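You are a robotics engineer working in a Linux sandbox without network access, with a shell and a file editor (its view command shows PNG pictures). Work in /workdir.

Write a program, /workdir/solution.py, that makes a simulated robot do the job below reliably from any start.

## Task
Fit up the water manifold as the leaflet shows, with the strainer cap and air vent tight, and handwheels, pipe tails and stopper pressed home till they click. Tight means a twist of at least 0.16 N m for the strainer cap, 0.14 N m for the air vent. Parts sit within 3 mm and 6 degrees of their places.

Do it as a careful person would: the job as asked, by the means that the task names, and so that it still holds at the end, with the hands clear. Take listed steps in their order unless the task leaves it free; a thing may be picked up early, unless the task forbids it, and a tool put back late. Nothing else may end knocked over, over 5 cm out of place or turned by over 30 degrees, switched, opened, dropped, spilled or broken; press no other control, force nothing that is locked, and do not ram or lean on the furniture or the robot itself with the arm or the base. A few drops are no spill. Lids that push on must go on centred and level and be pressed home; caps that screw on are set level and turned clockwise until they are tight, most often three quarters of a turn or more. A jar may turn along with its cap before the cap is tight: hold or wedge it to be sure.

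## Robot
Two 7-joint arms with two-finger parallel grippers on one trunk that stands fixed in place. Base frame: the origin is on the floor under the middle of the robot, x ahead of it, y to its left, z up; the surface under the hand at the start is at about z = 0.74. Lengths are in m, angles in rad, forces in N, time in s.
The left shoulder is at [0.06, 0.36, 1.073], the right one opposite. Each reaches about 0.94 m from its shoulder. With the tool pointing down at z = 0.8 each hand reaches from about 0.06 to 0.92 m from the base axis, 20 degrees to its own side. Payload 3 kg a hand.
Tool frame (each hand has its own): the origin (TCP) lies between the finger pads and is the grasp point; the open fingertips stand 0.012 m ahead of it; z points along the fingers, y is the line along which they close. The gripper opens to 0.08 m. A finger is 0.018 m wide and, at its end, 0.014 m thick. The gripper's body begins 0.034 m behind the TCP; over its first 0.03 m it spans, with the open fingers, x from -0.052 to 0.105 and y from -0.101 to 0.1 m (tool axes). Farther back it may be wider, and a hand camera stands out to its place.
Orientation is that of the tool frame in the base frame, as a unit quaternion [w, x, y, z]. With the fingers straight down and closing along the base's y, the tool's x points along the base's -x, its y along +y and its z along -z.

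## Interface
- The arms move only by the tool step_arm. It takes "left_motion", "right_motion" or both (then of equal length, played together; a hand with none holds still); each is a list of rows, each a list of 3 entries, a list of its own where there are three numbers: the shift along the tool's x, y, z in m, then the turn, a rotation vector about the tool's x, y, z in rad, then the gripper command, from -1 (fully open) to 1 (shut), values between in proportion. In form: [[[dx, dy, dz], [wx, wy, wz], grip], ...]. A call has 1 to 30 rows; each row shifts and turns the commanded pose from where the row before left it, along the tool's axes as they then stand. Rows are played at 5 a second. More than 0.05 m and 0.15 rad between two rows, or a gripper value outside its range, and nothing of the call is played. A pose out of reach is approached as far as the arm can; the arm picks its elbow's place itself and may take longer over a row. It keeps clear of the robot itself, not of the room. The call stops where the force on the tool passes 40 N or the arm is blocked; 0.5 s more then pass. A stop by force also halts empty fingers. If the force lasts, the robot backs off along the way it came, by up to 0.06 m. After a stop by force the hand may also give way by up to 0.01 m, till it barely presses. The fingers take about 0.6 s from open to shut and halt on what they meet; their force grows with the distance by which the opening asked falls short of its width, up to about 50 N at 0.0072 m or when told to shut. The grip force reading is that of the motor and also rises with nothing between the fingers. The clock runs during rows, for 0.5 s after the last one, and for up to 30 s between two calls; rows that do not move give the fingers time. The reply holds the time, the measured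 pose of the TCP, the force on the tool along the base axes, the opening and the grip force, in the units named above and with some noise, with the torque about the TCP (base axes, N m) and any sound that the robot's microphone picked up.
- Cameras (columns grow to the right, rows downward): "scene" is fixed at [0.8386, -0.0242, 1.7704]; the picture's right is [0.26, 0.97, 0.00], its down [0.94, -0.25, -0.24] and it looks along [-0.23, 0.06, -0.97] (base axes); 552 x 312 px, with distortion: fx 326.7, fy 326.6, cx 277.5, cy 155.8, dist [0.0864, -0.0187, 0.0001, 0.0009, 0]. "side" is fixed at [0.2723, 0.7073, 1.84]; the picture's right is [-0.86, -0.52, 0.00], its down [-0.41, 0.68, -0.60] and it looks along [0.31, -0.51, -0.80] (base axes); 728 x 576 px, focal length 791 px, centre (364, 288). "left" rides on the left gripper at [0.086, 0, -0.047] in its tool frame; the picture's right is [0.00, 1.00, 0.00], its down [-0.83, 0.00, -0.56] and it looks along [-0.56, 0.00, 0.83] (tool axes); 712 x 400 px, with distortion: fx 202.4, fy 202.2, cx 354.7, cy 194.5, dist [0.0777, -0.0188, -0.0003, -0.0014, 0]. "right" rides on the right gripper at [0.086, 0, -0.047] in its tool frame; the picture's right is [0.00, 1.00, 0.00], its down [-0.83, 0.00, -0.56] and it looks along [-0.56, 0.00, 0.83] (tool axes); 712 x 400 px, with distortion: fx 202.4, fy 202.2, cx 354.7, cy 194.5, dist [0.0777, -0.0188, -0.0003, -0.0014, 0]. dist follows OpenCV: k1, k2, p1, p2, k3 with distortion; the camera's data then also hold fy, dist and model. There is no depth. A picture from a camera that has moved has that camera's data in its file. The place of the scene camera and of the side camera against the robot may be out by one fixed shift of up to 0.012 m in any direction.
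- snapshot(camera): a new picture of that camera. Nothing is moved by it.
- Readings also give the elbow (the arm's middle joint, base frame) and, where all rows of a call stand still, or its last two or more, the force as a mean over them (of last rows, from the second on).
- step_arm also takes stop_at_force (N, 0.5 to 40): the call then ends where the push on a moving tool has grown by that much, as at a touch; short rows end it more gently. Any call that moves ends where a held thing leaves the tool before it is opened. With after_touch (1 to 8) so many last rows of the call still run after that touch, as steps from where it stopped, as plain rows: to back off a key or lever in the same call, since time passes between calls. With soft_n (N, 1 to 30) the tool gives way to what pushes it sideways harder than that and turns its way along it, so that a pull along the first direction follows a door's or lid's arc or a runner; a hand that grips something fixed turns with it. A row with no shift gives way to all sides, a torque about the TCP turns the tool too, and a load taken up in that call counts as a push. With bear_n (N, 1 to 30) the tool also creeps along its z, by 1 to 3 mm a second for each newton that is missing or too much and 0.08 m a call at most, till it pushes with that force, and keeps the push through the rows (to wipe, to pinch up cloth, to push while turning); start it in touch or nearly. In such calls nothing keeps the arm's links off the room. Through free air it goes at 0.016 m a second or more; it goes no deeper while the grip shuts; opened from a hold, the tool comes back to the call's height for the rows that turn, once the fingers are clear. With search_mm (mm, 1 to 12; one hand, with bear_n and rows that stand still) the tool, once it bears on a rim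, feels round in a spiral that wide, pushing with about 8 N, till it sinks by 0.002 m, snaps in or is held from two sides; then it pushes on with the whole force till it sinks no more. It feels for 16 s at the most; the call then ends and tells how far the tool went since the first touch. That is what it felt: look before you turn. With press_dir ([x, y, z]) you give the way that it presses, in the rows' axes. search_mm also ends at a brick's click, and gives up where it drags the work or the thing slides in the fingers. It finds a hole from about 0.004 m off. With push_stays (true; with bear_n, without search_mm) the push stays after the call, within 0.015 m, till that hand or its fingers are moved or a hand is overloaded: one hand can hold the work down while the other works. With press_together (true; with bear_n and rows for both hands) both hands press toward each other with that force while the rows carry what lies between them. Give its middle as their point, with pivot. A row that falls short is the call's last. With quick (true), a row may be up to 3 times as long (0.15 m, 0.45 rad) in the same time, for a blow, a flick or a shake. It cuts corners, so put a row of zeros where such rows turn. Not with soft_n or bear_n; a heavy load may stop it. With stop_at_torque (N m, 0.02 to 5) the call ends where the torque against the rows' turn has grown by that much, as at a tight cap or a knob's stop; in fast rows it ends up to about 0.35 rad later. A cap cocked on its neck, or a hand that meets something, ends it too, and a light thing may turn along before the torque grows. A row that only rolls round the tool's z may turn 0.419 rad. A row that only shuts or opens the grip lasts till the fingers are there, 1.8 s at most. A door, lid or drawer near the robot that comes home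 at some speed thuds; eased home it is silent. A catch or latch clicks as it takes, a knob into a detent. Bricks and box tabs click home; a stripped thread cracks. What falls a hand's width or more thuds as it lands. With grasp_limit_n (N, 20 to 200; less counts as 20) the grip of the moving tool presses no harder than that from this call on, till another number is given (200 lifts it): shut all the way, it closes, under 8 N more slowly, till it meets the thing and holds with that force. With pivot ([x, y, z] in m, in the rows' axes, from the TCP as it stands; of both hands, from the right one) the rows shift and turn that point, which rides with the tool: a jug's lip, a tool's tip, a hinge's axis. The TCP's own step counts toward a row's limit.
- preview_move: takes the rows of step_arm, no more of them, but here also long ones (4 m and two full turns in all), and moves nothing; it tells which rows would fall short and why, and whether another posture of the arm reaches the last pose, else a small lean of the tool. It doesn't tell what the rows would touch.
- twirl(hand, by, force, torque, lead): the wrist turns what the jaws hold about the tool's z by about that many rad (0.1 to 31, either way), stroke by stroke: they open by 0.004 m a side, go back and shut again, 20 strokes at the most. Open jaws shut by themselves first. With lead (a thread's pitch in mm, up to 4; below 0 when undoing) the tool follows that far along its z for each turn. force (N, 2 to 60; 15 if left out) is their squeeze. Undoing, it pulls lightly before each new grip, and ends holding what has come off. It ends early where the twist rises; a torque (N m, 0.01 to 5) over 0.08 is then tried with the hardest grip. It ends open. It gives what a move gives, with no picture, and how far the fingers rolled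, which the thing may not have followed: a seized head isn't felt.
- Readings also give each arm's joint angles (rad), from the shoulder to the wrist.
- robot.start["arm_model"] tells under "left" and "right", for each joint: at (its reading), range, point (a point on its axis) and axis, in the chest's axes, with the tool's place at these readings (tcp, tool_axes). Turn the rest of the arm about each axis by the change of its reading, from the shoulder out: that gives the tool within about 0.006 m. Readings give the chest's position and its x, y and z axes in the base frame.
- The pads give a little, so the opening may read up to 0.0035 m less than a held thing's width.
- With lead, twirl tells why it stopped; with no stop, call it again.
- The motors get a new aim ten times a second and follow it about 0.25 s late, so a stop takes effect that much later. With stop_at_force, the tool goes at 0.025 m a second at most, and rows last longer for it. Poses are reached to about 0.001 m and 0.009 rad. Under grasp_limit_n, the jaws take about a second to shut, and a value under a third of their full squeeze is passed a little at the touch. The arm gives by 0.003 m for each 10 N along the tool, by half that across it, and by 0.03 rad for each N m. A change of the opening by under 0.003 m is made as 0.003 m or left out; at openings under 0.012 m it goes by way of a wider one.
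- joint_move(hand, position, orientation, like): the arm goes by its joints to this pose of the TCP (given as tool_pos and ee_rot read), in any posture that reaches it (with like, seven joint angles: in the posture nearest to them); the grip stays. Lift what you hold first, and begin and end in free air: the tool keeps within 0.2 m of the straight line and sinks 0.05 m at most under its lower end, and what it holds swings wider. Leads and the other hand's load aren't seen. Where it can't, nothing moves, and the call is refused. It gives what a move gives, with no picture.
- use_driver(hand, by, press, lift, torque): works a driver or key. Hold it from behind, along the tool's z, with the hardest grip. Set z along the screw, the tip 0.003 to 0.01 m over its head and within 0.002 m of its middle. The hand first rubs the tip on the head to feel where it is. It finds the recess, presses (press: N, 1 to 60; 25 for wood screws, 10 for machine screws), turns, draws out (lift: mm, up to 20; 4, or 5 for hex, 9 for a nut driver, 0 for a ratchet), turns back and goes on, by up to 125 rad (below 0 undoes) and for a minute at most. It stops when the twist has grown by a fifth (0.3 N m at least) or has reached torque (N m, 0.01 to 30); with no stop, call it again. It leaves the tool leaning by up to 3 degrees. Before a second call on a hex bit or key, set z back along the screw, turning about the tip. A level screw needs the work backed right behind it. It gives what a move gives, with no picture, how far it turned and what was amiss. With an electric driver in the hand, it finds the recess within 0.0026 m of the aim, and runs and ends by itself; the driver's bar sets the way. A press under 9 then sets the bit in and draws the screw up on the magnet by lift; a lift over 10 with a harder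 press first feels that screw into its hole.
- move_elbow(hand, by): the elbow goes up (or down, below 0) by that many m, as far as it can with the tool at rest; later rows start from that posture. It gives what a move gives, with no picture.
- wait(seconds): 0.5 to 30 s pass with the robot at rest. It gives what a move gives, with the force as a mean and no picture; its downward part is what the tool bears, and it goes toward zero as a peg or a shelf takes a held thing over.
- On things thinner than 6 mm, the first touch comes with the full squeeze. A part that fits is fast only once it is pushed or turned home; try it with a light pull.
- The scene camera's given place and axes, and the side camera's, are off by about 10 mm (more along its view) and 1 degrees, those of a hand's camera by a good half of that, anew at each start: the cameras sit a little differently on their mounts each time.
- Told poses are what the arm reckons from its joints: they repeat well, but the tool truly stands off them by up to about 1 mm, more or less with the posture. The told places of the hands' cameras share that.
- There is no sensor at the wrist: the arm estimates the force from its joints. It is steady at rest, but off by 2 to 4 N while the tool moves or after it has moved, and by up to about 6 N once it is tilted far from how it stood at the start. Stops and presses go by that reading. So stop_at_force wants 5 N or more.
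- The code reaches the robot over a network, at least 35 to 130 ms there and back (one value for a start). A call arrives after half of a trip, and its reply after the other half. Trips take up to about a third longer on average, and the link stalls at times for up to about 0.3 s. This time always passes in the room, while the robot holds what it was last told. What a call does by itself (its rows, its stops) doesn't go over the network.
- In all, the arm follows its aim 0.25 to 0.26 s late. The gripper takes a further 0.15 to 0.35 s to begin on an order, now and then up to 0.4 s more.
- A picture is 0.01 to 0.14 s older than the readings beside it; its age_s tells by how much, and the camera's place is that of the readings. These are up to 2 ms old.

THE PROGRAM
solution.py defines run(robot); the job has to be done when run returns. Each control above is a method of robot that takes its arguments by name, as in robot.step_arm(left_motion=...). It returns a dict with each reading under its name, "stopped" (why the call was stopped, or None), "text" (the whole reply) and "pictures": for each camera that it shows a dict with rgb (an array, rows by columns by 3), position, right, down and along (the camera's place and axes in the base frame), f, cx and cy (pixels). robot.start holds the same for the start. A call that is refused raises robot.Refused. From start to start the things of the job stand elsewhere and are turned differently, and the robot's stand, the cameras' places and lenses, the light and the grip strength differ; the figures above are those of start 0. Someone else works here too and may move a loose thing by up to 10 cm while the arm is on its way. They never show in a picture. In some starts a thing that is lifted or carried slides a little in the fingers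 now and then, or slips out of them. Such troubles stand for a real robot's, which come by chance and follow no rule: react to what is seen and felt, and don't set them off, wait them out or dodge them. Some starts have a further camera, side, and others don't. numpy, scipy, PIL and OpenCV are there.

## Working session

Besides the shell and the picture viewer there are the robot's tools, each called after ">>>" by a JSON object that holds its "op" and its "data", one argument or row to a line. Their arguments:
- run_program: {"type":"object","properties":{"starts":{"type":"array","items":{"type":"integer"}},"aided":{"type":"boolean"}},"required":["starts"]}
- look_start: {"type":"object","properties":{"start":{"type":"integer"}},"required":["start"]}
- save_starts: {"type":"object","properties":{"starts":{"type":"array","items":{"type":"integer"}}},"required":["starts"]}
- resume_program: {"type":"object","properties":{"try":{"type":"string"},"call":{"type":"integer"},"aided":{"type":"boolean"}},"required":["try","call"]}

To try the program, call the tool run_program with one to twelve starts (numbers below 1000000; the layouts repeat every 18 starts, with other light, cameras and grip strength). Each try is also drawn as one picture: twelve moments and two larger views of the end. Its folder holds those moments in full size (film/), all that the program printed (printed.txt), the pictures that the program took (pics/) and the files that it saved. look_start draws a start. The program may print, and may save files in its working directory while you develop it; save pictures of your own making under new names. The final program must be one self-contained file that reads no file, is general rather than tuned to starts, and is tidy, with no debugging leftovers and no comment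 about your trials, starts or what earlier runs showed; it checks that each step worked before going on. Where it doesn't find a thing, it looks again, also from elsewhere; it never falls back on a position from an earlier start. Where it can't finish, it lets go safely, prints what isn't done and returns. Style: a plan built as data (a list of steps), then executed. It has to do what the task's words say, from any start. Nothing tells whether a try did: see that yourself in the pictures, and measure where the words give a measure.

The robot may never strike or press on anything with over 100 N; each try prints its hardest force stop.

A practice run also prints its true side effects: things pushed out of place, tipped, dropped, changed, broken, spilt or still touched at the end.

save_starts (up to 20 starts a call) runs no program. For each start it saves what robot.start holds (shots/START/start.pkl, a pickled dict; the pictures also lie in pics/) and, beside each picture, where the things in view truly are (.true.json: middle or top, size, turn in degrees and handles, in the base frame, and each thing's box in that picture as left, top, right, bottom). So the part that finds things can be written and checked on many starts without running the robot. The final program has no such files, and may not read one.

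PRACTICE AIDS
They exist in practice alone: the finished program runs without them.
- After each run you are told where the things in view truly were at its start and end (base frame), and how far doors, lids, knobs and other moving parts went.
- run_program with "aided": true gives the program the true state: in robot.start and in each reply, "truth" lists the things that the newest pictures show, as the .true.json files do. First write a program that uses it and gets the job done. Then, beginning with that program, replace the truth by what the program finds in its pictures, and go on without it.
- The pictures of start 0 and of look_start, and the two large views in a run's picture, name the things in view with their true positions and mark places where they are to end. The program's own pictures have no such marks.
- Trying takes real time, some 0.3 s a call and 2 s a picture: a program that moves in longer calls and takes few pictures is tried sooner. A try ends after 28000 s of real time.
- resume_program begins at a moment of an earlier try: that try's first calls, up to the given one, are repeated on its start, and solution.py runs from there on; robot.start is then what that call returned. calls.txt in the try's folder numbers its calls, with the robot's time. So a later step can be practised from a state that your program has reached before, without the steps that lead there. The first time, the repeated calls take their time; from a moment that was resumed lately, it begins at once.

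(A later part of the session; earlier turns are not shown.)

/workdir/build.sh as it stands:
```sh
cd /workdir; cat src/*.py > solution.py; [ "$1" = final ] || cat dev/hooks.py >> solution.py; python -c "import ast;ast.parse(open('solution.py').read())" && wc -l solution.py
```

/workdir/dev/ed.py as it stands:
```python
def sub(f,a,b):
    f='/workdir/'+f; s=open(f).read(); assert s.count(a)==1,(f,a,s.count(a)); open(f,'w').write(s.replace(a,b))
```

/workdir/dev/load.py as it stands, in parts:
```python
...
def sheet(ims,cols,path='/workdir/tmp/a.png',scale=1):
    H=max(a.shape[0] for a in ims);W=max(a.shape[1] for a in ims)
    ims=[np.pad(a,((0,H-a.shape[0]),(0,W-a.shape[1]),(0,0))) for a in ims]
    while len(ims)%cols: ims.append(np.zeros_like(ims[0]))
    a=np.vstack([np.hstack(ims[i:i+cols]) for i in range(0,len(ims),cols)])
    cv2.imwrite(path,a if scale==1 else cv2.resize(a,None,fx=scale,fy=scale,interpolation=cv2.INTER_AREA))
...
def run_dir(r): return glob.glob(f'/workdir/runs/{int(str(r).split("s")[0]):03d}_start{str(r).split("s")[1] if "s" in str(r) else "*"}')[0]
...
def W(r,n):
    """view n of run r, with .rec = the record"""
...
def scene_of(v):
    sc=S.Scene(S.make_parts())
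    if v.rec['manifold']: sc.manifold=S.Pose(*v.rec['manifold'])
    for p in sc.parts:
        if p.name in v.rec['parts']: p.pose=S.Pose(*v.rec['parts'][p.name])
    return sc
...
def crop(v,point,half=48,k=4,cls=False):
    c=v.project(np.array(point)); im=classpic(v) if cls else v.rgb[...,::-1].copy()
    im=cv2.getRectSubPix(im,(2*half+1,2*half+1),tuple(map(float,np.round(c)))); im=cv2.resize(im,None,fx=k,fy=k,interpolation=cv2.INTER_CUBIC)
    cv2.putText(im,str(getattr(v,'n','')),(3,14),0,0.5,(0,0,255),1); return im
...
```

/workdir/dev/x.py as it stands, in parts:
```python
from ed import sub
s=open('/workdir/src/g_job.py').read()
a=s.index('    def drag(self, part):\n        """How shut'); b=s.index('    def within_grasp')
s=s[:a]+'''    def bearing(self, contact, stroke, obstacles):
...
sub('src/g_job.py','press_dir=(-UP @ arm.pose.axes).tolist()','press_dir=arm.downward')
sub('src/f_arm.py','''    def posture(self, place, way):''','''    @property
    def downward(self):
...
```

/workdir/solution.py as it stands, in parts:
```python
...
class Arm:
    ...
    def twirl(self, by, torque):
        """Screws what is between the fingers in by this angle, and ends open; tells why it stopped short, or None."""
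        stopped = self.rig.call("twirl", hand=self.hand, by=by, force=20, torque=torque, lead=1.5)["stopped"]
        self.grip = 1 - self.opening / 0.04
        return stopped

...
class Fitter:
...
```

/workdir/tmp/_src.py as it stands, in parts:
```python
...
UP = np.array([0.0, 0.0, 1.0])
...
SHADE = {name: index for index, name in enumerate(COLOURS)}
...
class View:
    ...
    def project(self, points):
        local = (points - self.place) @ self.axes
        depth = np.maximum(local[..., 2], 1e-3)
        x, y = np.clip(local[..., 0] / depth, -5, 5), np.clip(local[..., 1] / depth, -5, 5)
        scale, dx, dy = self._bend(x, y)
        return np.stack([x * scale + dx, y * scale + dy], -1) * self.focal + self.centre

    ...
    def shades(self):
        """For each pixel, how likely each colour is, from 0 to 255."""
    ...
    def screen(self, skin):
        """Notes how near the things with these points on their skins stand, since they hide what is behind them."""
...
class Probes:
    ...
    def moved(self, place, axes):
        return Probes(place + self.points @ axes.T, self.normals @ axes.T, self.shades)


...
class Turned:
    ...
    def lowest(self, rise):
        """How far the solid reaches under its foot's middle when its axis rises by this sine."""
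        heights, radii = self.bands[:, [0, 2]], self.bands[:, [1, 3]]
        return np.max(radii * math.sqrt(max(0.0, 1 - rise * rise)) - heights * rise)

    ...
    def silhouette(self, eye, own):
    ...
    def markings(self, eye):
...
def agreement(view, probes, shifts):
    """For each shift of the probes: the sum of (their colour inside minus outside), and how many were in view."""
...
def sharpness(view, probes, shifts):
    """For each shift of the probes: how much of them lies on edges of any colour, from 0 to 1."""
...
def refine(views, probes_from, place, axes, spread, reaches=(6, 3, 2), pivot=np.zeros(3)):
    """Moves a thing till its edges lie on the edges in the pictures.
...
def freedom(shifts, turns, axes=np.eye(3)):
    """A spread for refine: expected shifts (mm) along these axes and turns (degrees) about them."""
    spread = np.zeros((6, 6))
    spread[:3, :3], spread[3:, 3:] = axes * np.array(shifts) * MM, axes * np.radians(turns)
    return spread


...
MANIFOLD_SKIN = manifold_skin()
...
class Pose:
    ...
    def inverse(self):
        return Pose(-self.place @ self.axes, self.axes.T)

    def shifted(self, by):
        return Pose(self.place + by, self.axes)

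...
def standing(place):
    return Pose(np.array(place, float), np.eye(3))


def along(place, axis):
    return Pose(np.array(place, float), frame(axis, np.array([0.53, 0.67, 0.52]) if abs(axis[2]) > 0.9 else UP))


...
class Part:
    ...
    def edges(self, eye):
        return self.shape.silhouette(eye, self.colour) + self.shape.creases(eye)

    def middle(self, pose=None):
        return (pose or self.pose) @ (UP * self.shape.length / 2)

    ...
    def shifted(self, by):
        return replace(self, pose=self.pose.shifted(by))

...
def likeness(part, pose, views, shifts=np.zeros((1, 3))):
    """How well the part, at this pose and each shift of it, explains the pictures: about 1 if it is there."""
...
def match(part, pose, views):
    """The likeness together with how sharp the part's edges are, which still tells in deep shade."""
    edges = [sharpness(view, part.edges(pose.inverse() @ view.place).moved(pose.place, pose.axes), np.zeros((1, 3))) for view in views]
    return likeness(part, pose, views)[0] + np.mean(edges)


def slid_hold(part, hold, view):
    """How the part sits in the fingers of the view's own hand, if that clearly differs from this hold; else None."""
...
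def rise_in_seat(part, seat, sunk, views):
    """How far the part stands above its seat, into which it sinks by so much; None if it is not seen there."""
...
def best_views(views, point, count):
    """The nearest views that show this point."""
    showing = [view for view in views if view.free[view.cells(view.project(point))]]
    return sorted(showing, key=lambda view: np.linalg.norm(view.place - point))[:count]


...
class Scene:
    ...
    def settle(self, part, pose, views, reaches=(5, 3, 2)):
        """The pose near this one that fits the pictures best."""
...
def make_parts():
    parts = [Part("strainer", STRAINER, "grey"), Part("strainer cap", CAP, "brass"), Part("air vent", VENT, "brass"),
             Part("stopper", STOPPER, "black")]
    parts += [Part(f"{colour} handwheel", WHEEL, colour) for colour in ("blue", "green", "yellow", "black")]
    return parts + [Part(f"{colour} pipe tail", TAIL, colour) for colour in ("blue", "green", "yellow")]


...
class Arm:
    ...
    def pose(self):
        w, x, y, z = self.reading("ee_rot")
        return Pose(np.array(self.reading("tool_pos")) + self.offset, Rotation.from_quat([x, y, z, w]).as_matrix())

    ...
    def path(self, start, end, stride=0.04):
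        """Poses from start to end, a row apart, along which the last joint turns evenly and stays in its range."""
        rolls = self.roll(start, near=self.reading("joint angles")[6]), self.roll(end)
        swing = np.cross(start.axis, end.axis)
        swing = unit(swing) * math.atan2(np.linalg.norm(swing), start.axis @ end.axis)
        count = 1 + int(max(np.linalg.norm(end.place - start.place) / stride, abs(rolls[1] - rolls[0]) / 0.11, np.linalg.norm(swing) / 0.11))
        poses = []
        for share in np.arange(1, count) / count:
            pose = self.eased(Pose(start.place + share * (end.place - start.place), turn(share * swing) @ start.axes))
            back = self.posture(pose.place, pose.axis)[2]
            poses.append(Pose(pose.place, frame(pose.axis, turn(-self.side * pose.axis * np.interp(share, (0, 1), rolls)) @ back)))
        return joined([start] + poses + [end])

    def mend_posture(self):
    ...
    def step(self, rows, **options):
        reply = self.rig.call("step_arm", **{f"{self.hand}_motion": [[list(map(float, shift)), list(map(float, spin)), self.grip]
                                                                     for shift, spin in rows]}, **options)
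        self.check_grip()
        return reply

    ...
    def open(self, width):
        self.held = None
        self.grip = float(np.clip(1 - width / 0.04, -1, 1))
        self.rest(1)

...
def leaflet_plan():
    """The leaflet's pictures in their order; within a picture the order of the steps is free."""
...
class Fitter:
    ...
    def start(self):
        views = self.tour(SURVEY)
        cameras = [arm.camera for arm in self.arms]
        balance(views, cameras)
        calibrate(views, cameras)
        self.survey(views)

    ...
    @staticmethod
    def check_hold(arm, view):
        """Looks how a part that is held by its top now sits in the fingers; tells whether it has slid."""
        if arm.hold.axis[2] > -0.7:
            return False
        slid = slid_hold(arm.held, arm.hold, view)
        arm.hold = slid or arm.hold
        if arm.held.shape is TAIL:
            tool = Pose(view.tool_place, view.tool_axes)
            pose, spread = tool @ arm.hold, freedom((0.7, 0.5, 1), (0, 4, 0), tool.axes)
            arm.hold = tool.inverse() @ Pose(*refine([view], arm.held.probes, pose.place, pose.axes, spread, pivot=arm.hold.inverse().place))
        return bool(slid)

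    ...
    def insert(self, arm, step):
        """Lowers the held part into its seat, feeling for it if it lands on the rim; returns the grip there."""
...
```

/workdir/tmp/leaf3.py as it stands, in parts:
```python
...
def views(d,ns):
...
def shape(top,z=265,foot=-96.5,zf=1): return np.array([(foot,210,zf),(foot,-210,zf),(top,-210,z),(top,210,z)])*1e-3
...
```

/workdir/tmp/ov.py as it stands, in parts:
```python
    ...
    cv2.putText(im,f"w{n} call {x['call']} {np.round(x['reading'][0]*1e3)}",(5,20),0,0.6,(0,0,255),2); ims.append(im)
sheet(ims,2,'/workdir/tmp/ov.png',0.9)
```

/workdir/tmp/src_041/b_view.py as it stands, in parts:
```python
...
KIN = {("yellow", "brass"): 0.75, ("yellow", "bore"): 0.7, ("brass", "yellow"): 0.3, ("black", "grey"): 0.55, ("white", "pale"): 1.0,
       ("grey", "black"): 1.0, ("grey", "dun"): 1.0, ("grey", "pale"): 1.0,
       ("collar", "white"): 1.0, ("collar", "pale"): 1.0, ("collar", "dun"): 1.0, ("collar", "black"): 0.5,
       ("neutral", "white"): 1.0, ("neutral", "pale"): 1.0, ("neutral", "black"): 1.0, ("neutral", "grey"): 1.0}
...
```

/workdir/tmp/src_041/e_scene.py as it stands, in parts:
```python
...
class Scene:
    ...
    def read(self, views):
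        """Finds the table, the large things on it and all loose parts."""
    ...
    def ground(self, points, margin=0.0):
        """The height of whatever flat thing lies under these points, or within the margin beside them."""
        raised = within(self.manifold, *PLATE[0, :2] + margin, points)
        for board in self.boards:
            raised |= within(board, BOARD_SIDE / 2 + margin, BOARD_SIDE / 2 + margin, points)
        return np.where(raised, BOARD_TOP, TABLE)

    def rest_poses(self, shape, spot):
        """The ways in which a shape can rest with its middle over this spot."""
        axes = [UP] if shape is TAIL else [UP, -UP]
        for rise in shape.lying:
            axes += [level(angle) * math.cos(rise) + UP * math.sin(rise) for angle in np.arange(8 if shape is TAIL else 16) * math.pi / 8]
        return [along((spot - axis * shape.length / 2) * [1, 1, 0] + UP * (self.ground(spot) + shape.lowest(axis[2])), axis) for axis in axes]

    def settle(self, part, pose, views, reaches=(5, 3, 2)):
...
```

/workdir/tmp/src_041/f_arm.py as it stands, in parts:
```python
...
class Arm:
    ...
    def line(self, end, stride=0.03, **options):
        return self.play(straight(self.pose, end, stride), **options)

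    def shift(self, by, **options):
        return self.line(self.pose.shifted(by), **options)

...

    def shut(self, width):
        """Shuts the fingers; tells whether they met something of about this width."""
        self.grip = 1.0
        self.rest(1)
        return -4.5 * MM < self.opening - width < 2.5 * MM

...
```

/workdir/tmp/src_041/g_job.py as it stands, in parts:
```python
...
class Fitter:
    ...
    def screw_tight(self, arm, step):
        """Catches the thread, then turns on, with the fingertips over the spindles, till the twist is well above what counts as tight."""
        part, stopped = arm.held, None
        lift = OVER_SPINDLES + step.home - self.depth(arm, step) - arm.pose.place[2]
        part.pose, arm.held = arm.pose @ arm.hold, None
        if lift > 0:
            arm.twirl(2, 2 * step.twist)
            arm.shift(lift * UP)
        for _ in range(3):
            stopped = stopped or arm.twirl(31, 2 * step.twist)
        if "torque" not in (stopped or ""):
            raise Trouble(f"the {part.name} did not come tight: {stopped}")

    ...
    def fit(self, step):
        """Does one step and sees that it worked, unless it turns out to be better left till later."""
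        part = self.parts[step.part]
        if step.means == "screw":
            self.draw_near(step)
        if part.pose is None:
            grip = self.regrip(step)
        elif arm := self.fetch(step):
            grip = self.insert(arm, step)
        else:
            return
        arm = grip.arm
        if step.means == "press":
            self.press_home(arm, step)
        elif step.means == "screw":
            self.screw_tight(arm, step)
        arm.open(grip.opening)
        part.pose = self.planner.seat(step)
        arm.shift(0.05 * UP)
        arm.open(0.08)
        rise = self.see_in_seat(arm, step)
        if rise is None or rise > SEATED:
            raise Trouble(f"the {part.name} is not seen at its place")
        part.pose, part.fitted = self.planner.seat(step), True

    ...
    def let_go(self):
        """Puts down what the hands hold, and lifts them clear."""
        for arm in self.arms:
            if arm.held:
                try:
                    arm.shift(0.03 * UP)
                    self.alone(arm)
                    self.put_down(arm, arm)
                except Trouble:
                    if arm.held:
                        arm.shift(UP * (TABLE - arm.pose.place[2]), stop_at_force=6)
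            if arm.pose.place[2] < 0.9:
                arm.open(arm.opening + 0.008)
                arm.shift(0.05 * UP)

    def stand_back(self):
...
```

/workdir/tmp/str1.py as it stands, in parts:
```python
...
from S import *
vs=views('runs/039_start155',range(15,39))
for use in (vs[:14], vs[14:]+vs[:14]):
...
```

```bash
cd /workdir; cat > tmp/str2.py <<'EOF'
import sys; sys.path.insert(0,'dev'); sys.path.insert(0,'tmp')
from load import *
from leaf3 import views
from S import *
vs=views('runs/039_start155',range(15,39))
p=make_parts()[0]
T=along(np.array([0.7517,0.103,0.759]),np.array([0.082,0.997,0.005])); near=best_views(vs,p.middle(T),8)
ims=[]
for v in near:
    eye=T.inverse()@v.place
    o=agreement(v,p.shape.silhouette(eye,p.colour).moved(T.place,T.axes),np.zeros((1,3)))[:,0]
    m=agreement(v,p.shape.markings(eye).moved(T.place,T.axes),np.zeros((1,3)))[:,0]
    e=sharpness(v,p.edges(eye).moved(T.place,T.axes),np.zeros((1,3)))
    print(vs.index(v)+15,round(np.linalg.norm(eye),3),o,m,e, v.camera.exposure, v.camera.tint)
    a,b=v.project(p.middle(T)[None])[0].astype(int)
    g=np.stack([v.shades[SHADE['grey']],v.shades[SHADE['white']],v.shades[SHADE['board']]],-1)
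    col=[]
    for im in (v.rgb[...,::-1],g):
        pad=cv2.copyMakeBorder(np.ascontiguousarray(im),60,60,60,60,0); col.append(cv2.resize(pad[b+15:b+105,a+15:a+105],None,fx=3,fy=3,interpolation=cv2.INTER_NEAREST))
    ims.append(np.vstack(col))
sheet(ims,4,'/workdir/tmp/ov.png',1.0)
EOF
python tmp/str2.py; grep -l "AFTERDROP strainer w" runs/*/log.txt | head -30; grep -h "AFTERDROP strainer w" runs/*/log.txt | cut -c1-200 | head -30
```

```text
32 0.267 [25.329 62.   ] [ 7.376 14.   ] [0.303] 1.1333333253860474 [0.957 1.    0.974]
19 0.274 [27.49 61.  ] [ 4.404 12.   ] [0.221] 1.100000023841858 [0.957 1.    0.974]
17 0.313 [19.482 61.   ] [ 4.584 12.   ] [0.295] 1.105555534362793 [0.957 1.    0.974]
18 0.316 [19.69 61.  ] [ 5.286 10.   ] [0.335] 1.0888888835906982 [0.957 1.    0.974]
21 0.314 [20.435 60.   ] [ 4.098 14.   ] [0.207] 1.0833333730697632 [0.957 1.    0.974]
26 0.331 [18.498 62.   ] [1.047 8.   ] [0.197] 0.9555555582046509 [0.96  1.    0.967]
38 0.343 [20.016 61.   ] [ 2.996 12.   ] [0.192] 1.0333333015441895 [0.96  1.    0.967]
33 0.348 [20.024 61.   ] [ 3.012 10.   ] [0.175] 1.0222222805023193 [0.957 1.    0.974]
runs/026_start12/log.txt
runs/026_start2/log.txt
runs/026_start6/log.txt
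runs/027_start12/log.txt
runs/027_start3/log.txt
runs/027_start6/log.txt
[113|249] AFTERDROP strainer w15-39 truth ([0.618, 0.022, 0.751], 90) found ([0.617, 0.021, 0.752], 89)
[83|169] AFTERDROP strainer w15-29 truth ([0.598, 0.194, 0.776], 0) found ([0.599, 0.193, 0.777], 0)
[130|270] AFTERDROP strainer w30-44 truth ([0.593, 0.187, 0.776], 0) found ([0.594, 0.186, 0.777], 0)
[111|250] AFTERDROP strainer w15-39 truth ([0.658, 0.345, 0.759], 90) found ([0.658, 0.345, 0.76], 93)
[267|650] AFTERDROP strainer w69-93 truth ([0.665, 0.373, 0.758], 90) found None
[85|184] AFTERDROP strainer w15-29 truth ([0.789, 0.031, 0.751], 90) found ([0.79, 0.03, 0.751], 90)
[167|385] AFTERDROP strainer w37-51 truth ([0.541, 0.145, 0.751], 90) found ([0.542, 0.144, 0.751], 91)
[111|270] AFTERDROP strainer w15-39 truth ([0.634, 0.092, 0.751], 90) found None
[83|185] AFTERDROP strainer w15-29 truth ([0.665, 0.32, 0.776], 0) found ([0.665, 0.32, 0.777], 0)
[130|308] AFTERDROP strainer w30-44 truth ([0.666, 0.321, 0.776], 0) found ([0.666, 0.321, 0.777], 0)
```

View /workdir/tmp/ov.png

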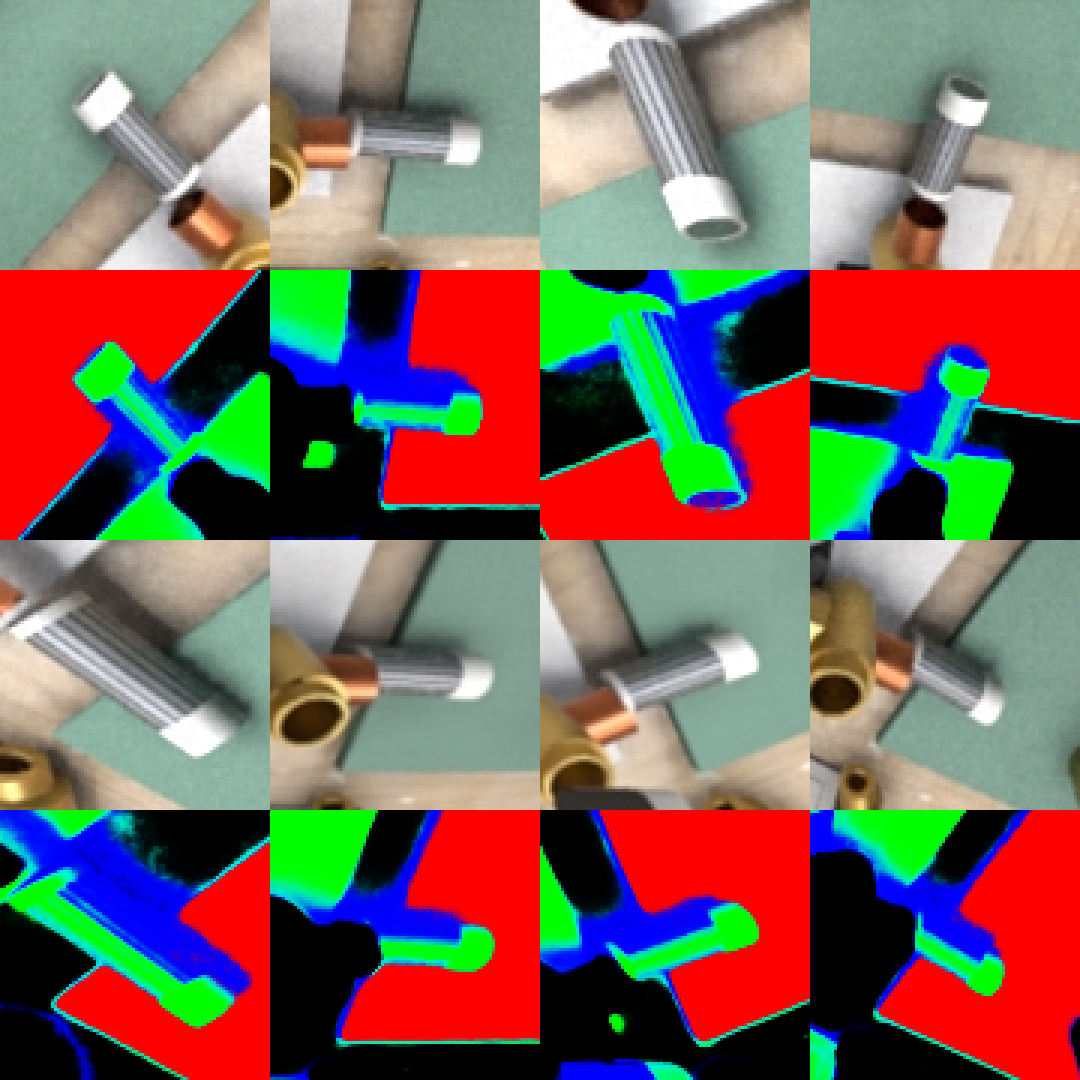

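```bash
cd /workdir; grep -n "AFTERDROP strainer w" runs/*/log.txt | cut -c1-110; grep -l "the strainer is no longer\|the strainer is nowhere" runs/*/log.txt; sed -n '30,60p' dev/load.py; grep -n '"grey"\|"collar"' src/*.py | cut -c1-150
```

```text
runs/026_start12/log.txt:13:[113|249] AFTERDROP strainer w15-39 truth ([0.618, 0.022, 0.751], 90) found ([0.61
runs/026_start2/log.txt:13:[83|169] AFTERDROP strainer w15-29 truth ([0.598, 0.194, 0.776], 0) found ([0.599, 
runs/026_start2/log.txt:23:[130|270] AFTERDROP strainer w30-44 truth ([0.593, 0.187, 0.776], 0) found ([0.594,
runs/026_start6/log.txt:12:[111|250] AFTERDROP strainer w15-39 truth ([0.658, 0.345, 0.759], 90) found ([0.658
runs/026_start6/log.txt:28:[267|650] AFTERDROP strainer w69-93 truth ([0.665, 0.373, 0.758], 90) found None
runs/027_start12/log.txt:13:[85|184] AFTERDROP strainer w15-29 truth ([0.789, 0.031, 0.751], 90) found ([0.79,
runs/027_start12/log.txt:33:[167|385] AFTERDROP strainer w37-51 truth ([0.541, 0.145, 0.751], 90) found ([0.54
runs/027_start3/log.txt:13:[111|270] AFTERDROP strainer w15-39 truth ([0.634, 0.092, 0.751], 90) found None
runs/027_start6/log.txt:12:[83|185] AFTERDROP strainer w15-29 truth ([0.665, 0.32, 0.776], 0) found ([0.665, 0
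runs/027_start6/log.txt:22:[130|308] AFTERDROP strainer w30-44 truth ([0.666, 0.321, 0.776], 0) found ([0.666,
runs/010_start3/log.txt
runs/018_start39/log.txt
runs/025_start84/log.txt
runs/026_start12/log.txt
runs/026_start2/log.txt
runs/026_start6/log.txt
runs/027_start12/log.txt
runs/027_start3/log.txt
runs/027_start6/log.txt
runs/039_start155/log.txt
    a=np.vstack([np.hstack(ims[i:i+cols]) for i in range(0,len(ims),cols)])
    cv2.imwrite(path,a if scale==1 else cv2.resize(a,None,fx=scale,fy=scale,interpolation=cv2.INTER_AREA))
def kind(p): return 'handwheel' if 'wheel' in p.name else 'pipe tail' if 'tail' in p.name else 'blanking stopper' if 'stopper' in p.name else p.name
def nearest_truth(p,T):
    c=p.middle(); t=min([t for t in T if t['name']==kind(p)],key=lambda t:np.linalg.norm(c-t['centre'])); return t,(c-t['centre'])*1e3,np.degrees(np.arccos(p.pose.axis[2]))
def overlay(v,pr,k=6,half=48,centre=None,reach=2):
    uv=v.project(pr.points); c=np.round(uv.mean(0) if centre is None else v.project(centre)).astype(int)
    im=cv2.getRectSubPix(v.rgb[...,::-1].copy(),(2*half+1,2*half+1),tuple(map(float,c))); im=cv2.resize(im,None,fx=k,fy=k,interpolation=cv2.INTER_CUBIC)
    for u in uv: cv2.circle(im,tuple(np.round(((u-c+half+0.5)*k-0.5)).astype(int).tolist()),1,(255,0,255),-1)
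    return im

def run_dir(r): return glob.glob(f'/workdir/runs/{int(str(r).split("s")[0]):03d}_start{str(r).split("s")[1] if "s" in str(r) else "*"}')[0]
_cams={}
def W(r,n):
    """view n of run r, with .rec = the record"""
    d=pickle.load(open(f'{run_dir(r)}/w{n:03d}.pkl','rb'))
    key=(r,d['hand'])
    if key not in _cams:
        c=S.Camera()
        for f in sorted(glob.glob(run_dir(r)+'/w*.pkl'))[14:]:
            e=pickle.load(open(f,'rb'))
            if e['hand']==d['hand']: c.__dict__.update(e['cam']); break
        else:
            if os.path.exists(run_dir(r)+'/cams.pkl'): c.__dict__.update(pickle.load(open(run_dir(r)+'/cams.pkl','rb'))[d['hand']])
        _cams[key]=c
    p=dict(d['pic']); p['rgb']=cv2.imdecode(p.pop('jpg'),1)
    v=S.View(p,_cams[key],d['opening']); v.rec=d; v.n=n; v.hand=d['hand']; v.reading=S.Pose(*d['reading'])
    return v
def nviews(r): return len(glob.glob(run_dir(r)+'/w*.pkl'))
def scene_of(v):
    sc=S.Scene(S.make_parts())
src/b_view.py:14:    "grey": [(0.1, -0.17, -0.11, 4.09, 0.05, 0.04, 0.18), (0.45, -0.11, -0.07, 4.37, 0.05, 0.035, 0.17)],
src/b_view.py:28:    "collar": [],
src/b_view.py:31:KIN = {("yellow", "brass"): 0.75, ("yellow", "bore"): 0.7, ("brass", "yellow"): 0.3, ("black", "grey"): 0.55, ("white", "pale"): 1.0,
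src/b_view.py:32:       ("grey", "black"): 1.0, ("grey", "dun"): 1.0, ("grey", "pale"): 1.0,
src/b_view.py:33:       ("collar", "white"): 1.0, ("collar", "pale"): 1.0, ("collar", "dun"): 1.0, ("collar", "black"): 0.5,
src/b_view.py:34:       ("neutral", "white"): 1.0, ("neutral", "pale"): 1.0, ("neutral", "black"): 1.0, ("neutral", "grey"): 1.0}
src/d_things.py:10:STRAINER = Turned([(0, 10, 43, 10, "own"), (43, 10.5, 56, 10.5, "collar")], belts=[(43.5, 10.5, "grey", "collar")],
src/e_scene.py:122:            mesh = spots_of(layers[0]["grey"])
src/e_scene.py:123:            scores = [np.sqrt(spots_of(layers[2]["white"]) * spots_of(layers[1]["grey"])), mesh * collar, mesh]
src/e_scene.py:158:    parts = [Part("strainer", STRAINER, "grey"), Part("strainer cap", CAP, "brass"), Part("air vent", VENT, "brass"),
```

```bash
cd /workdir; python - <<'EOF'
import sys; sys.path.insert(0,'dev')
from ed import sub
sub('src/b_view.py','''    "collar": [],
''','''    "collar": [],
    "mesh": [],
''')
sub('src/b_view.py','''       ("neutral", "white"): 1.0,''','''       ("mesh", "grey"): 1.0, ("mesh", "black"): 1.0, ("mesh", "dun"): 1.0, ("mesh", "pale"): 1.0, ("mesh", "white"): 0.0,
       ("neutral", "white"): 1.0,''')
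sub('src/e_scene.py','STRAINER, "grey")','STRAINER, "mesh")')
sub('src/e_scene.py','''        return [along((spot - axis * shape.length / 2) * [1, 1, 0] + UP * (self.ground(spot) + shape.lowest(axis[2])), axis) for axis in axes]
''','''        poses = []
        for axis in axes:
            ends = spot + np.outer((-0.5, 0.5), axis * shape.length)
            height = max(self.ground(spot), self.ground(ends).mean()) + shape.lowest(axis[2])
            poses.append(along(ends[0] * [1, 1, 0] + UP * height, axis))
        return poses
''')
EOF
cat > dev/tstr.py <<'EOF'
from load import *
from S import *
J=[('26s12',15,39,[0.618,0.022,0.751]),('26s6',15,39,[0.658,0.345,0.759]),('26s6',69,93,[0.665,0.373,0.758]),('27s12',15,29,[0.789,0.031,0.751]),('27s12',37,51,[0.541,0.145,0.751]),('27s3',15,39,[0.634,0.092,0.751]),('39s155',15,39,[0.753,0.131,0.758]),('39s155',42,66,[0.753,0.131,0.758]),
('26s2',15,29,[0.598,0.194,0.776]),('27s6',15,29,[0.665,0.32,0.776]),('39s155',0,14,[0.77,0.315,0.776])]
V={'A':{}, 'B':{'white':0.5},'C':{'white':0.8,'dun':0.5,'grey':0.7},'D':{'white':0.6,'dun':0.6},'E':{'white':1.0,'dun':0.4,'grey':0.5}}
base=dict(KIN)
for r,a,b,c in J[int(sys.argv[1])::2]:
    out=[]
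    for name in sys.argv[2]:
        KIN.update(base); KIN.update({('mesh',k):x for k,x in V[name].items()})
        vs=[W(r,n) for n in range(a,b)]; use=vs[14:]+vs[:14]
        sc=Scene(make_parts()); p=sc.parts[0]; orig=sc.candidates; log=[]
        def cand(part,views,layers,area):
            if part is p:
                for o in orig(part,views,layers,area): log.append(o); yield o
        sc.candidates=cand; sc.read(use)
        e=[np.linalg.norm(p.middle(o[2])-c)*1e3 for o in log]
        good=max([(o[0],x) for o,x in zip(log,e) if x<12],default=(0,0)); bad=max([o[0] for o,x in zip(log,e) if x>=12],default=0)
        out.append(f'{name} {good[0]:.2f} e{good[1]:.1f} bad {bad:.2f}')
    print(r,a,' | '.join(out),flush=True)
EOF
cd dev; (python tstr.py 0 ABCDE > ../tmp/o0.txt 2>&1 & python tstr.py 1 ABCDE > ../tmp/o1.txt 2>&1; wait); cat ../tmp/o0.txt ../tmp/o1.txt
```

```text
26s12 15 A 0.93 e2.0 bad 0.46 | B 1.03 e2.0 bad 0.46 | C 1.10 e1.9 bad 0.38 | D 1.07 e2.0 bad 0.46 | E 1.14 e2.0 bad 0.38
26s6 69 A 0.78 e1.9 bad 0.49 | B 0.84 e1.3 bad 0.49 | C 0.94 e0.7 bad 0.50 | D 0.86 e1.0 bad 0.49 | E 1.00 e0.8 bad 0.52
27s12 37 A 0.81 e1.4 bad 0.50 | B 0.87 e1.5 bad 0.52 | C 0.94 e1.6 bad 0.52 | D 0.92 e1.6 bad 0.52 | E 0.97 e1.7 bad 0.51
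39s155 15 A 0.50 e6.3 bad 0.40 | B 0.66 e1.7 bad 0.40 | C 0.73 e1.7 bad 0.41 | D 0.69 e1.7 bad 0.40 | E 0.76 e1.7 bad 0.42
26s2 15 A 1.25 e1.6 bad 0.48 | B 1.26 e1.6 bad 0.48 | C 1.16 e1.6 bad 0.48 | D 1.27 e1.6 bad 0.48 | E 1.09 e1.6 bad 0.50
39s155 0 A 1.27 e1.8 bad 0.29 | B 1.27 e1.8 bad 0.27 | C 1.14 e1.8 bad 0.30 | D 1.27 e1.8 bad 0.28 | E 1.05 e1.8 bad 0.32
26s6 15 A 0.93 e1.1 bad 0.48 | B 1.00 e0.6 bad 0.48 | C 1.05 e1.1 bad 0.50 | D 1.01 e0.8 bad 0.48 | E 1.09 e1.3 bad 0.53
27s12 15 A 0.70 e1.6 bad 0.47 | B 0.75 e1.6 bad 0.47 | C 0.79 e1.7 bad 0.47 | D 0.77 e1.7 bad 0.47 | E 0.80 e1.8 bad 0.49
27s3 15 A 0.78 e0.7 bad 0.43 | B 0.88 e0.7 bad 0.43 | C 1.00 e0.8 bad 0.42 | D 0.96 e0.8 bad 0.43 | E 1.05 e0.8 bad 0.43
39s155 42 A 0.51 e6.3 bad 0.40 | B 0.67 e1.6 bad 0.40 | C 0.75 e1.6 bad 0.40 | D 0.71 e1.6 bad 0.40 | E 0.78 e1.6 bad 0.41
27s6 15 A 1.14 e0.8 bad 0.47 | B 1.20 e0.8 bad 0.47 | C 1.15 e0.8 bad 0.44 | D 1.21 e0.8 bad 0.43 | E 1.13 e0.9 bad 0.44
```

```bash
cd /workdir; sed -n '/^def slid_hold/,$p' src/d_things.py | head -70; sed -n '60,75p' dev/load.py
```

```text
def slid_hold(part, hold, view):
    """How the part sits in the fingers of the view's own hand, if that clearly differs from this hold; else None."""
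    tool, options = Pose(view.tool_place, view.tool_axes), []
    shifts = grid(np.arange(-6, 7) * MM, [0.0], np.arange(-6, 30) * MM).reshape(-1, 3)
    downhill = unit(-UP @ tool.axes * [1, 0, 1])
    unlikely = 14 * np.linalg.norm(shifts - 0.8 * np.maximum(shifts @ downhill, 0)[:, None] * downhill, axis=1)
    for lean in np.radians(np.arange(-20, 21, 2)):
        leaning = Pose(np.zeros(3), turn([0, lean, 0])) @ hold
        pose, moves = tool @ leaning, shifts @ tool.axes.T
        eye = pose.inverse() @ view.place
        edges, outline = (probes.moved(pose.place, pose.axes) for probes in (part.edges(eye), part.shape.silhouette(eye, part.colour)))
        flanks = abs(edges.normals @ tool.axes[:, 1]) > 0.9
        found, sought = agreement(view, outline[abs(outline.normals @ tool.axes[:, 1]) < 0.9], moves)
        score = 0.35 * sharpness(view, edges[flanks], moves) + 0.65 * sharpness(view, edges[~flanks], moves)
        score += 0.15 * found / (sought + 10) - unlikely - 0.25 * abs(lean)
        score += 0.04 * (abs(lean) < 0.01) * (abs(shifts).max(1) < 1.5 * MM)
        options.append((score.max(), abs(lean), shifts[score.argmax()], leaning))
    _, lean, shift, leaning = max(options, key=lambda option: option[0])
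    return leaning.shifted(shift) if lean > 0.01 or abs(shift).max() > 1.5 * MM else None


def rise_in_seat(part, seat, sunk, views):
    """How far the part stands above its seat, into which it sinks by so much; None if it is not seen there."""
    rises, scores = np.arange(0, sunk, 2 * MM)[:, None] * UP, 0
    for view in views:
        eye = seat.inverse() @ view.place
        outline, edges = (probes[probes.points[:, 2] > sunk + 4 * MM].moved(seat.place, seat.axes) for probes in (part.probes(eye), part.edges(eye)))
        found, sought = agreement(view, outline, rises)
        scores = scores + found / (sought + 4) + sharpness(view, edges[abs(edges.normals[:, 2]) > 0.15], rises) - 5 * rises[:, 2]
    seen = Pose(*refine(views, part.probes, seat.place + rises[scores.argmax()], seat.axes, freedom((0.5, 0.5, 4), (1, 1, 0))))
    return (seen.place - seat.place)[2] if likeness(part, seen, views)[0] > 0.15 else None


def best_views(views, point, count):
    """The nearest views that show this point."""
    showing = [view for view in views if view.free[view.cells(view.project(point))]]
    return sorted(showing, key=lambda view: np.linalg.norm(view.place - point))[:count]


def evidence(views, points):
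    """How likely each colour is at these points, as a mean over the views that show them."""
    total, count = np.zeros((len(COLOURS),) + points.shape[:-1], np.float32), np.full(points.shape[:-1], 0.02, np.float32)
    for view in views:
        cells = view.cells(view.project(points))
        weight = view.free[cells] * (0.25 / np.maximum(np.linalg.norm(points - view.place, axis=-1), 0.25)) ** 3
        total += view.shades[(slice(None),) + cells] * (weight / 255)
        count += weight
    return dict(zip(COLOURS, total / count))


CELL = 4 * MM
FLOOR_PLAN = grid(np.arange(0.3, 1.1, CELL), np.arange(-0.9, 0.8, CELL), [0.0])[:, :, 0]


def plan_cells(points):
    return np.round((np.asarray(points)[..., 1::-1] - FLOOR_PLAN[0, 0, 1::-1]) / CELL).astype(np.int32)


def spots_of(score):
    """By how much a score over the floor plan stands out from its surroundings."""
    return np.maximum(score - cv2.GaussianBlur(score, (0, 0), 6), 0)


def peaks(score, count, apart):
    """The best places of a score over the floor plan, no two nearer than so many cells."""
    score, found = score.copy(), []
    for _ in range(count):
        _, best, _, (column, row) = cv2.minMaxLoc(score)
        found.append((best, FLOOR_PLAN[row, column]))
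        cv2.circle(score, (column, row), apart, -9, -1)
    sc=S.Scene(S.make_parts())
    if v.rec['manifold']: sc.manifold=S.Pose(*v.rec['manifold'])
    for p in sc.parts:
        if p.name in v.rec['parts']: p.pose=S.Pose(*v.rec['parts'][p.name])
    return sc
def part_named(name): return next(p for p in S.make_parts() if p.name==name)
def crop(v,point,half=48,k=4,cls=False):
    c=v.project(np.array(point)); im=classpic(v) if cls else v.rgb[...,::-1].copy()
    im=cv2.getRectSubPix(im,(2*half+1,2*half+1),tuple(map(float,np.round(c)))); im=cv2.resize(im,None,fx=k,fy=k,interpolation=cv2.INTER_CUBIC)
    cv2.putText(im,str(getattr(v,'n','')),(3,14),0,0.5,(0,0,255),1); return im
def bgr(v):
    im=v.rgb[...,::-1].copy(); cv2.putText(im,str(getattr(v,'n','')),(3,14),0,0.5,(0,0,255),1); return im
def truth_of(v,name): return [t for t in v.rec['truth'] or [] if t['name']==name]
def skins(v):
    m=S.Pose(*v.rec['manifold']); out=[m@S.MANIFOLD_SKIN]+[S.Pose(*q)@part_named(k).shape.skin for k,q in v.rec['parts'].items()]
    if v.rec['held']: name,pl,ax=v.rec['held']; out.append(S.Pose(v.tool_place,v.tool_axes)@S.Pose(pl,ax)@part_named(name).shape.skin)
```

```bash
cd /workdir/dev; cat > tstr2.py <<'EOF'
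from load import *
from S import *
import re
V={'A':{}, 'D':{'white':0.6,'dun':0.6}}
base=dict(KIN)
p=make_parts()[0]; step=leaflet_plan()[0][0]
for d in sorted(glob.glob('/workdir/runs/03[679]_start*'))[int(sys.argv[1])::2]:
    if not os.path.exists(d+'/log.txt'): continue
    r=os.path.basename(d).lstrip('0').replace('_start','s')
    txt=open(d+'/log.txt').read(); txt=txt[txt.index('= strainer\n'):]; m=re.search(r'= (strainer cap|air vent)',txt); txt=txt[:m.start() if m else None]
    jobs=[(k,int(n)) for k,n in re.findall(r'(confirm|check_hold|see_in_seat) -> w(\d+)',txt)][:4]
    out=[]
    for k,n in jobs:
        res=[]
        for name in V:
            KIN.update(base); KIN.update({('mesh',a):x for a,x in V[name].items()})
            v=W(r,n); sc=scene_of(v)
            if k=='confirm':
                q=sc.parts[0]; T=sc.settle(q,q.pose,[v],(6,3,2)); res.append(f'{match(q,T,[v]):.2f}@{(T.place-q.pose.place)[0]*1e3:.1f},{(T.place-q.pose.place)[1]*1e3:.1f}')
            elif k=='check_hold':
                h=Pose(*v.rec['held'][1:]); s=slid_hold(p,h,v); res.append('ok' if s is None else str(np.round((s.place-h.place)*1e3,1)))
            else:
                seat=standing(sc.manifold@(step.mouth-UP*step.home)); v.screen(sc.manifold@MANIFOLD_SKIN)
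                x=rise_in_seat(p,seat,step.home,[v]); res.append(f'{x and round(x*1e3,1)}/{likeness(p,seat,[v])[0]:.2f}')
        out.append(k[:5]+' '+' '.join(res))
    print(r,' | '.join(out),flush=True)
EOF
(python tstr2.py 0 > ../tmp/o0.txt 2>&1 & python tstr2.py 1 > ../tmp/o1.txt 2>&1; wait); cat ../tmp/o0.txt ../tmp/o1.txt | cut -c1-200
```

```text
36s122 confi 0.49@3.0,-0.0 0.45@-0.1,0.1 | check ok ok | see_i 1.3/0.58 1.3/0.56
36s140 confi 0.64@8.1,-0.7 0.64@8.1,-0.7 | check ok ok | see_i 1.4/0.55 1.4/0.54
36s161 confi 0.54@-2.6,-2.0 0.54@-2.6,-2.0 | check ok ok | see_i -0.3/0.28 -0.3/0.26
37s130 confi 0.54@1.0,1.3 0.54@1.0,1.3 | check ok ok | see_i 1.6/0.81 1.6/0.81
37s134 confi 0.62@-0.3,0.5 0.62@-0.3,0.5 | check ok ok | see_i -2.1/0.75 -2.0/0.72
37s137 confi 0.76@0.8,-0.2 0.78@1.1,-0.2 | check ok ok | see_i 0.5/0.79 0.5/0.78
37s144 confi 0.70@-2.5,-1.1 0.71@-2.5,-1.2 | check ok ok | see_i 1.0/0.62 1.1/0.60
37s176 confi 0.54@0.1,0.1 0.54@0.1,0.1 | check ok ok | see_i 0.3/0.65 0.3/0.63
37s215 confi 0.58@-2.6,-2.7 0.58@-2.6,-2.7 | check ok ok | see_i -0.6/0.23 -0.3/0.21
39s119 confi 0.76@0.1,-0.2 0.76@0.1,-0.2 | check ok ok | see_i 1.2/0.83 1.2/0.82
39s155 confi 0.75@-1.1,0.2 0.75@-1.1,0.2 | see_i None/-0.05 None/-0.05 | see_i None/-0.04 None/-0.04 | see_i None/-0.03 None/-0.03
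39s191 confi 0.69@-2.3,0.4 0.69@-2.3,0.4 | check ok ok | see_i 1.6/0.80 1.6/0.79
36s125 confi 0.75@-2.3,-1.4 0.75@-2.3,-1.5 | check ok ok | see_i 0.0/0.21 0.9/0.20
36s143 confi 0.54@-2.0,-1.3 0.54@-2.0,-1.3 | check ok ok | see_i -0.0/0.15 -0.2/0.13
36s179 confi 0.75@-2.0,-1.9 0.75@-2.0,-1.9 | check ok ok | see_i 1.5/0.39 1.5/0.37
37s133 confi 0.52@-1.1,-0.1 0.51@-1.1,-0.1 | check ok ok | see_i 0.1/0.44 -0.1/0.42
37s136 confi 0.61@-0.7,0.4 0.61@-0.7,0.4 | check ok ok | see_i 0.2/0.75 0.2/0.75
37s142 confi 0.79@-1.5,-1.8 0.79@-1.4,-1.7 | check ok ok | check ok ok | see_i -1.0/0.57 -1.0/0.55
37s158 confi 0.52@0.1,0.2 0.52@-0.0,0.2 | check ok ok | see_i 0.9/0.57 0.8/0.54
37s197 confi 0.48@-1.6,2.4 0.48@-1.6,2.4 | check ok ok | see_i -0.0/0.35 -0.0/0.33
37s233 confi 0.60@-2.0,-1.6 0.60@-2.1,-1.7 | check ok ok | see_i 1.1/0.34 1.1/0.32
39s137 confi 0.78@0.1,-0.2 0.79@-0.3,-0.2 | check ok ok | see_i 0.7/0.80 0.8/0.80
39s173 confi 0.65@-1.7,0.2 0.66@-1.5,0.2 | check ok ok | see_i 1.7/0.76 1.6/0.75
39s209 confi 0.75@-1.8,-0.4 0.75@-1.8,-0.4 | check ok ok | see_i -0.5/0.78 -0.5/0.77
```

```bash
cd /workdir; python - <<'EOF'
import sys; sys.path.insert(0,'dev')
from ed import sub
sub('src/b_view.py','("mesh", "dun"): 1.0, ("mesh", "pale"): 1.0, ("mesh", "white"): 0.0,','("mesh", "dun"): 0.6, ("mesh", "pale"): 1.0, ("mesh", "white"): 0.6,')
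sub('src/f_arm.py','''    def shut(self, width):''','''    def lift_off(self, height):
        """Raises the open fingers from a part; if a pad clings to it, rocks the pad free instead of lifting the part."""
        aim = self.pose.shifted(height * UP)
        for rock in (0.1, 0.14, 0.14):
            if not self.shift(min(height, 0.01) * UP, stride=0.0025, stop_at_force=10):
                break
            self.step([(np.zeros(3), (0, way * rock, 0)) for way in (1, 1, 0, -1, -1, 0)])
        self.line(aim)

    def shut(self, width):''')
sub('src/g_job.py','''            arm.shift(lift * UP)
''','''            arm.lift_off(lift)
''')
sub('src/g_job.py','''        part.pose = self.planner.seat(step)
        arm.shift(0.05 * UP)
''','''        part.pose = self.planner.seat(step)
        arm.lift_off(0.05)
''')
sub('src/g_job.py','''                arm.open(arm.opening + 0.008)
                arm.shift(0.05 * UP)
''','''                arm.open(arm.opening + 0.008)
                arm.lift_off(0.05)
''')
EOF
cd dev; cat > t3.py <<'EOF'
from load import *
from S import *
import re
p=make_parts()[0]; step=leaflet_plan()[0][0]
for r in ['36s143','36s125','37s215','36s161','37s233']:
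    txt=open(run_dir(r)+'/log.txt').read(); n=int(re.search(r'see_in_seat -> w(\d+)',txt)[1])
    v=W(r,n); sc=scene_of(v); seat=standing(sc.manifold@(step.mouth-UP*step.home)); v.screen(sc.manifold@MANIFOLD_SKIN)
    seen = Pose(*refine([v], p.probes, seat.place, seat.axes, freedom((0.5, 0.5, 4), (1, 1, 0))))
    print(r,n,likeness(p,seen,[v]), v.rec['call'], re.findall(r'mm|measure_manifold -> w\d+',txt)[:4])
    if r=='36s143': cv2.imwrite('../tmp/ov.png',crop(v,seat.place+0.045*UP,70,4))
EOF
python t3.py
```

```text
36s143 16 [0.151] 55 ['measure_manifold -> w15', 'measure_manifold -> w16', 'measure_manifold -> w17', 'measure_manifold -> w18']
36s125 16 [0.193] 55 ['measure_manifold -> w15', 'measure_manifold -> w16', 'measure_manifold -> w17', 'measure_manifold -> w18']
37s215 16 [0.209] 55 ['measure_manifold -> w15', 'measure_manifold -> w16', 'measure_manifold -> w17', 'measure_manifold -> w18']
36s161 18 [0.292] 59 ['measure_manifold -> w15', 'measure_manifold -> w16', 'measure_manifold -> w18', 'measure_manifold -> w19']
37s233 18 [0.366] 59 ['measure_manifold -> w15', 'measure_manifold -> w16', 'measure_manifold -> w18', 'measure_manifold -> w19']
```

View /workdir/tmp/ov.png

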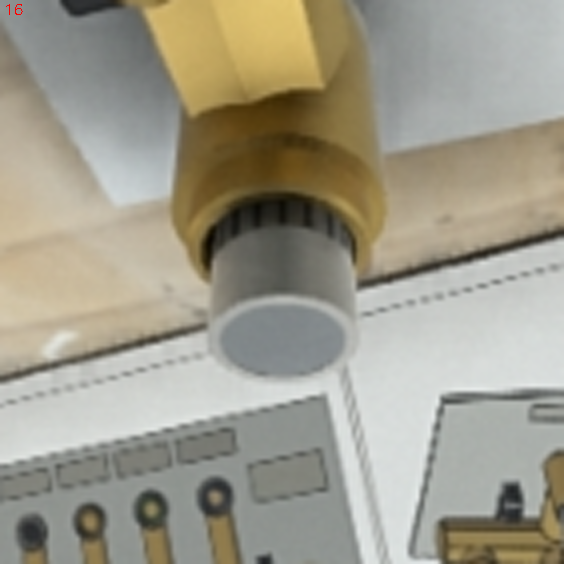

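```bash
cd /workdir; bash build.sh; cat >> solution.py <<'EOF'

_MODEL = {'left': {'point': [[0.06, 0.36, 0.0]]}, 'right': {'point': [[0.06, -0.36, 0.0]]}}
def _run(robot):
    robot.start.setdefault('arm_model', _MODEL)
    f = Fitter(robot); arm = f.arms[0]
    arm.lift_off(0.0094)
    print('twirl', arm.twirl(31, 0.32))
    print('twirl', arm.twirl(31, 0.32))
    arm.open(0.054); arm.lift_off(0.05)
    print(open('log.txt').read()[-1500:].replace('\n', '\n ')[:0])
EOF
```

```text
2072 solution.py
```

>>> {"op": "resume_program", "data": {
  "try": "039_start137",
  "call": 69
}}

```text
start 137: the program ran to its end; ended at 281 s after 11 calls; force stops 0; side effects: none; picture: runs/042_start137/film.png
truly, at the start (base frame, m): water manifold middle [0.711, -0.053, 0.776], turned -91.0 degrees; strainer middle [0.77, 0.315, 0.776], turned -90.0 degrees; strainer cap middle [0.77, 0.245, 0.763], turned -90.0 degrees; air vent middle [0.869, 0.144, 0.754], turned 121.0 degrees; handwheel middle [0.61, 0.193, 0.761], turned -99.0 degrees; pipe tail middle [0.68, -0.484, 0.798], turned -96.0 degrees; handwheel middle [0.695, 0.31, 0.761], turned -90.0 degrees; pipe tail middle [0.614, -0.346, 0.798], turned -96.0 degrees; handwheel middle [0.668, 0.396, 0.753], turned -58.0 degrees; pipe tail middle [0.694, -0.355, 0.798], turned -96.0 degrees; handwheel middle [0.711, 0.233, 0.761], turned -167.0 degrees; blanking stopper middle [0.655, -0.413, 0.759], turned -85.0 degrees; valve parts board middle [0.705, 0.25, 0.744], turned -90.0 degrees; pipe board middle [0.687, -0.414, 0.752], turned -96.0 degrees
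truly, at the end (base frame, m): water manifold middle [0.713, -0.053, 0.776], turned -91.0 degrees; strainer cap middle [0.751, 0.066, 0.812], turned -90.0 degrees; air vent middle [0.869, 0.144, 0.754], turned 121.0 degrees; handwheel middle [0.61, 0.193, 0.761], turned -99.0 degrees; pipe tail middle [0.68, -0.484, 0.798], turned -96.0 degrees; handwheel middle [0.695, 0.31, 0.761], turned -90.0 degrees; pipe tail middle [0.614, -0.346, 0.798], turned -96.0 degrees; handwheel middle [0.668, 0.396, 0.753], turned -58.0 degrees; pipe tail middle [0.694, -0.355, 0.798], turned -96.0 degrees; handwheel middle [0.711, 0.233, 0.761], turned -167.0 degrees; blanking stopper middle [0.655, -0.413, 0.759], turned -85.0 degrees; valve parts board middle [0.705, 0.25, 0.744], turned -90.0 degrees; leaflet middle [0.948, -0.086, 0.873], turned -91.0 degrees; orange work t-shirt middle [0.662, -0.669, 0.784], its own corners (two of the hem, then the upper outer ends) [[0.67, -0.762, 0.743], [0.644, -0.658, 0.742], [0.791, -0.749, 0.752], [0.603, -0.737, 0.741]], the middle of its top edge [0.694, -0.558, 0.745], 12% lying open; pipe board middle [0.687, -0.414, 0.752], turned -96.0 degrees
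twirl the twist at the wrist rose to the torque asked for
twirl the twist at the wrist rose to the torque asked for
```

```bash
cd /workdir; cut -c1-260 runs/042_start137/log.txt; grep -n "held thing left" runs/039_start155/log.txt | cut -c1-60; bash build.sh; cat >> solution.py <<'EOF'

_MODEL = {'left': {'point': [[0.06, 0.36, 0.0]]}, 'right': {'point': [[0.06, -0.36, 0.0]]}}
_run0 = _run
def _run(robot):
    robot.start.setdefault('arm_model', _MODEL)
    _run0(robot)
EOF
```

```text
[1|166]   . step_arm left {'stop_at_force': 10} [746.7  70.1 820.9] F [-1.6, 2.1, -0.6] o 0.0572 ['stopped in row 4 (left hand) FORCE']
[3|169]   . step_arm left {'stop_at_force': 10} [746.3  69.7 821. ] F [-0.7, 2.1, -1.0] o 0.0572 ['stopped in row 5 (left hand) FORCE']
[5|172]   . step_arm left {'stop_at_force': 10} [746.2  69.7 830.8] F [1.6, 0.9, -0.1] o 0.0576 []
[7|262]   . twirl left {'by': 31, 'force': 20, 'torque': 0.32, 'lead': 1.5} [750.7  65.8 828.5] F [1.3, 0.2, -0.6] o 0.0572 ['fingers rolled: 16.773', 'strokes: 9', 'stopped: the twist at the wrist rose to the torque asked for']
twirl the twist at the wrist rose to the torque asked for
[8|277]   . twirl left {'by': 31, 'force': 20, 'torque': 0.32, 'lead': 1.5} [750.7  66.4 828.4] F [1.3, -0.5, -1.4] o 0.0572 ['fingers rolled: 0.297', 'strokes: 2', 'stopped: the twist at the wrist rose to the torque asked for']
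twirl the twist at the wrist rose to the torque asked for
[10|280]   . step_arm left {'stop_at_force': 10} [750.4  66.2 838.8] F [1.1, -0.2, -0.3] o 0.0543 []

7:[47|120]    . step_arm left {} [745.6  66.3 900.3] F [-0.1
2072 solution.py
```

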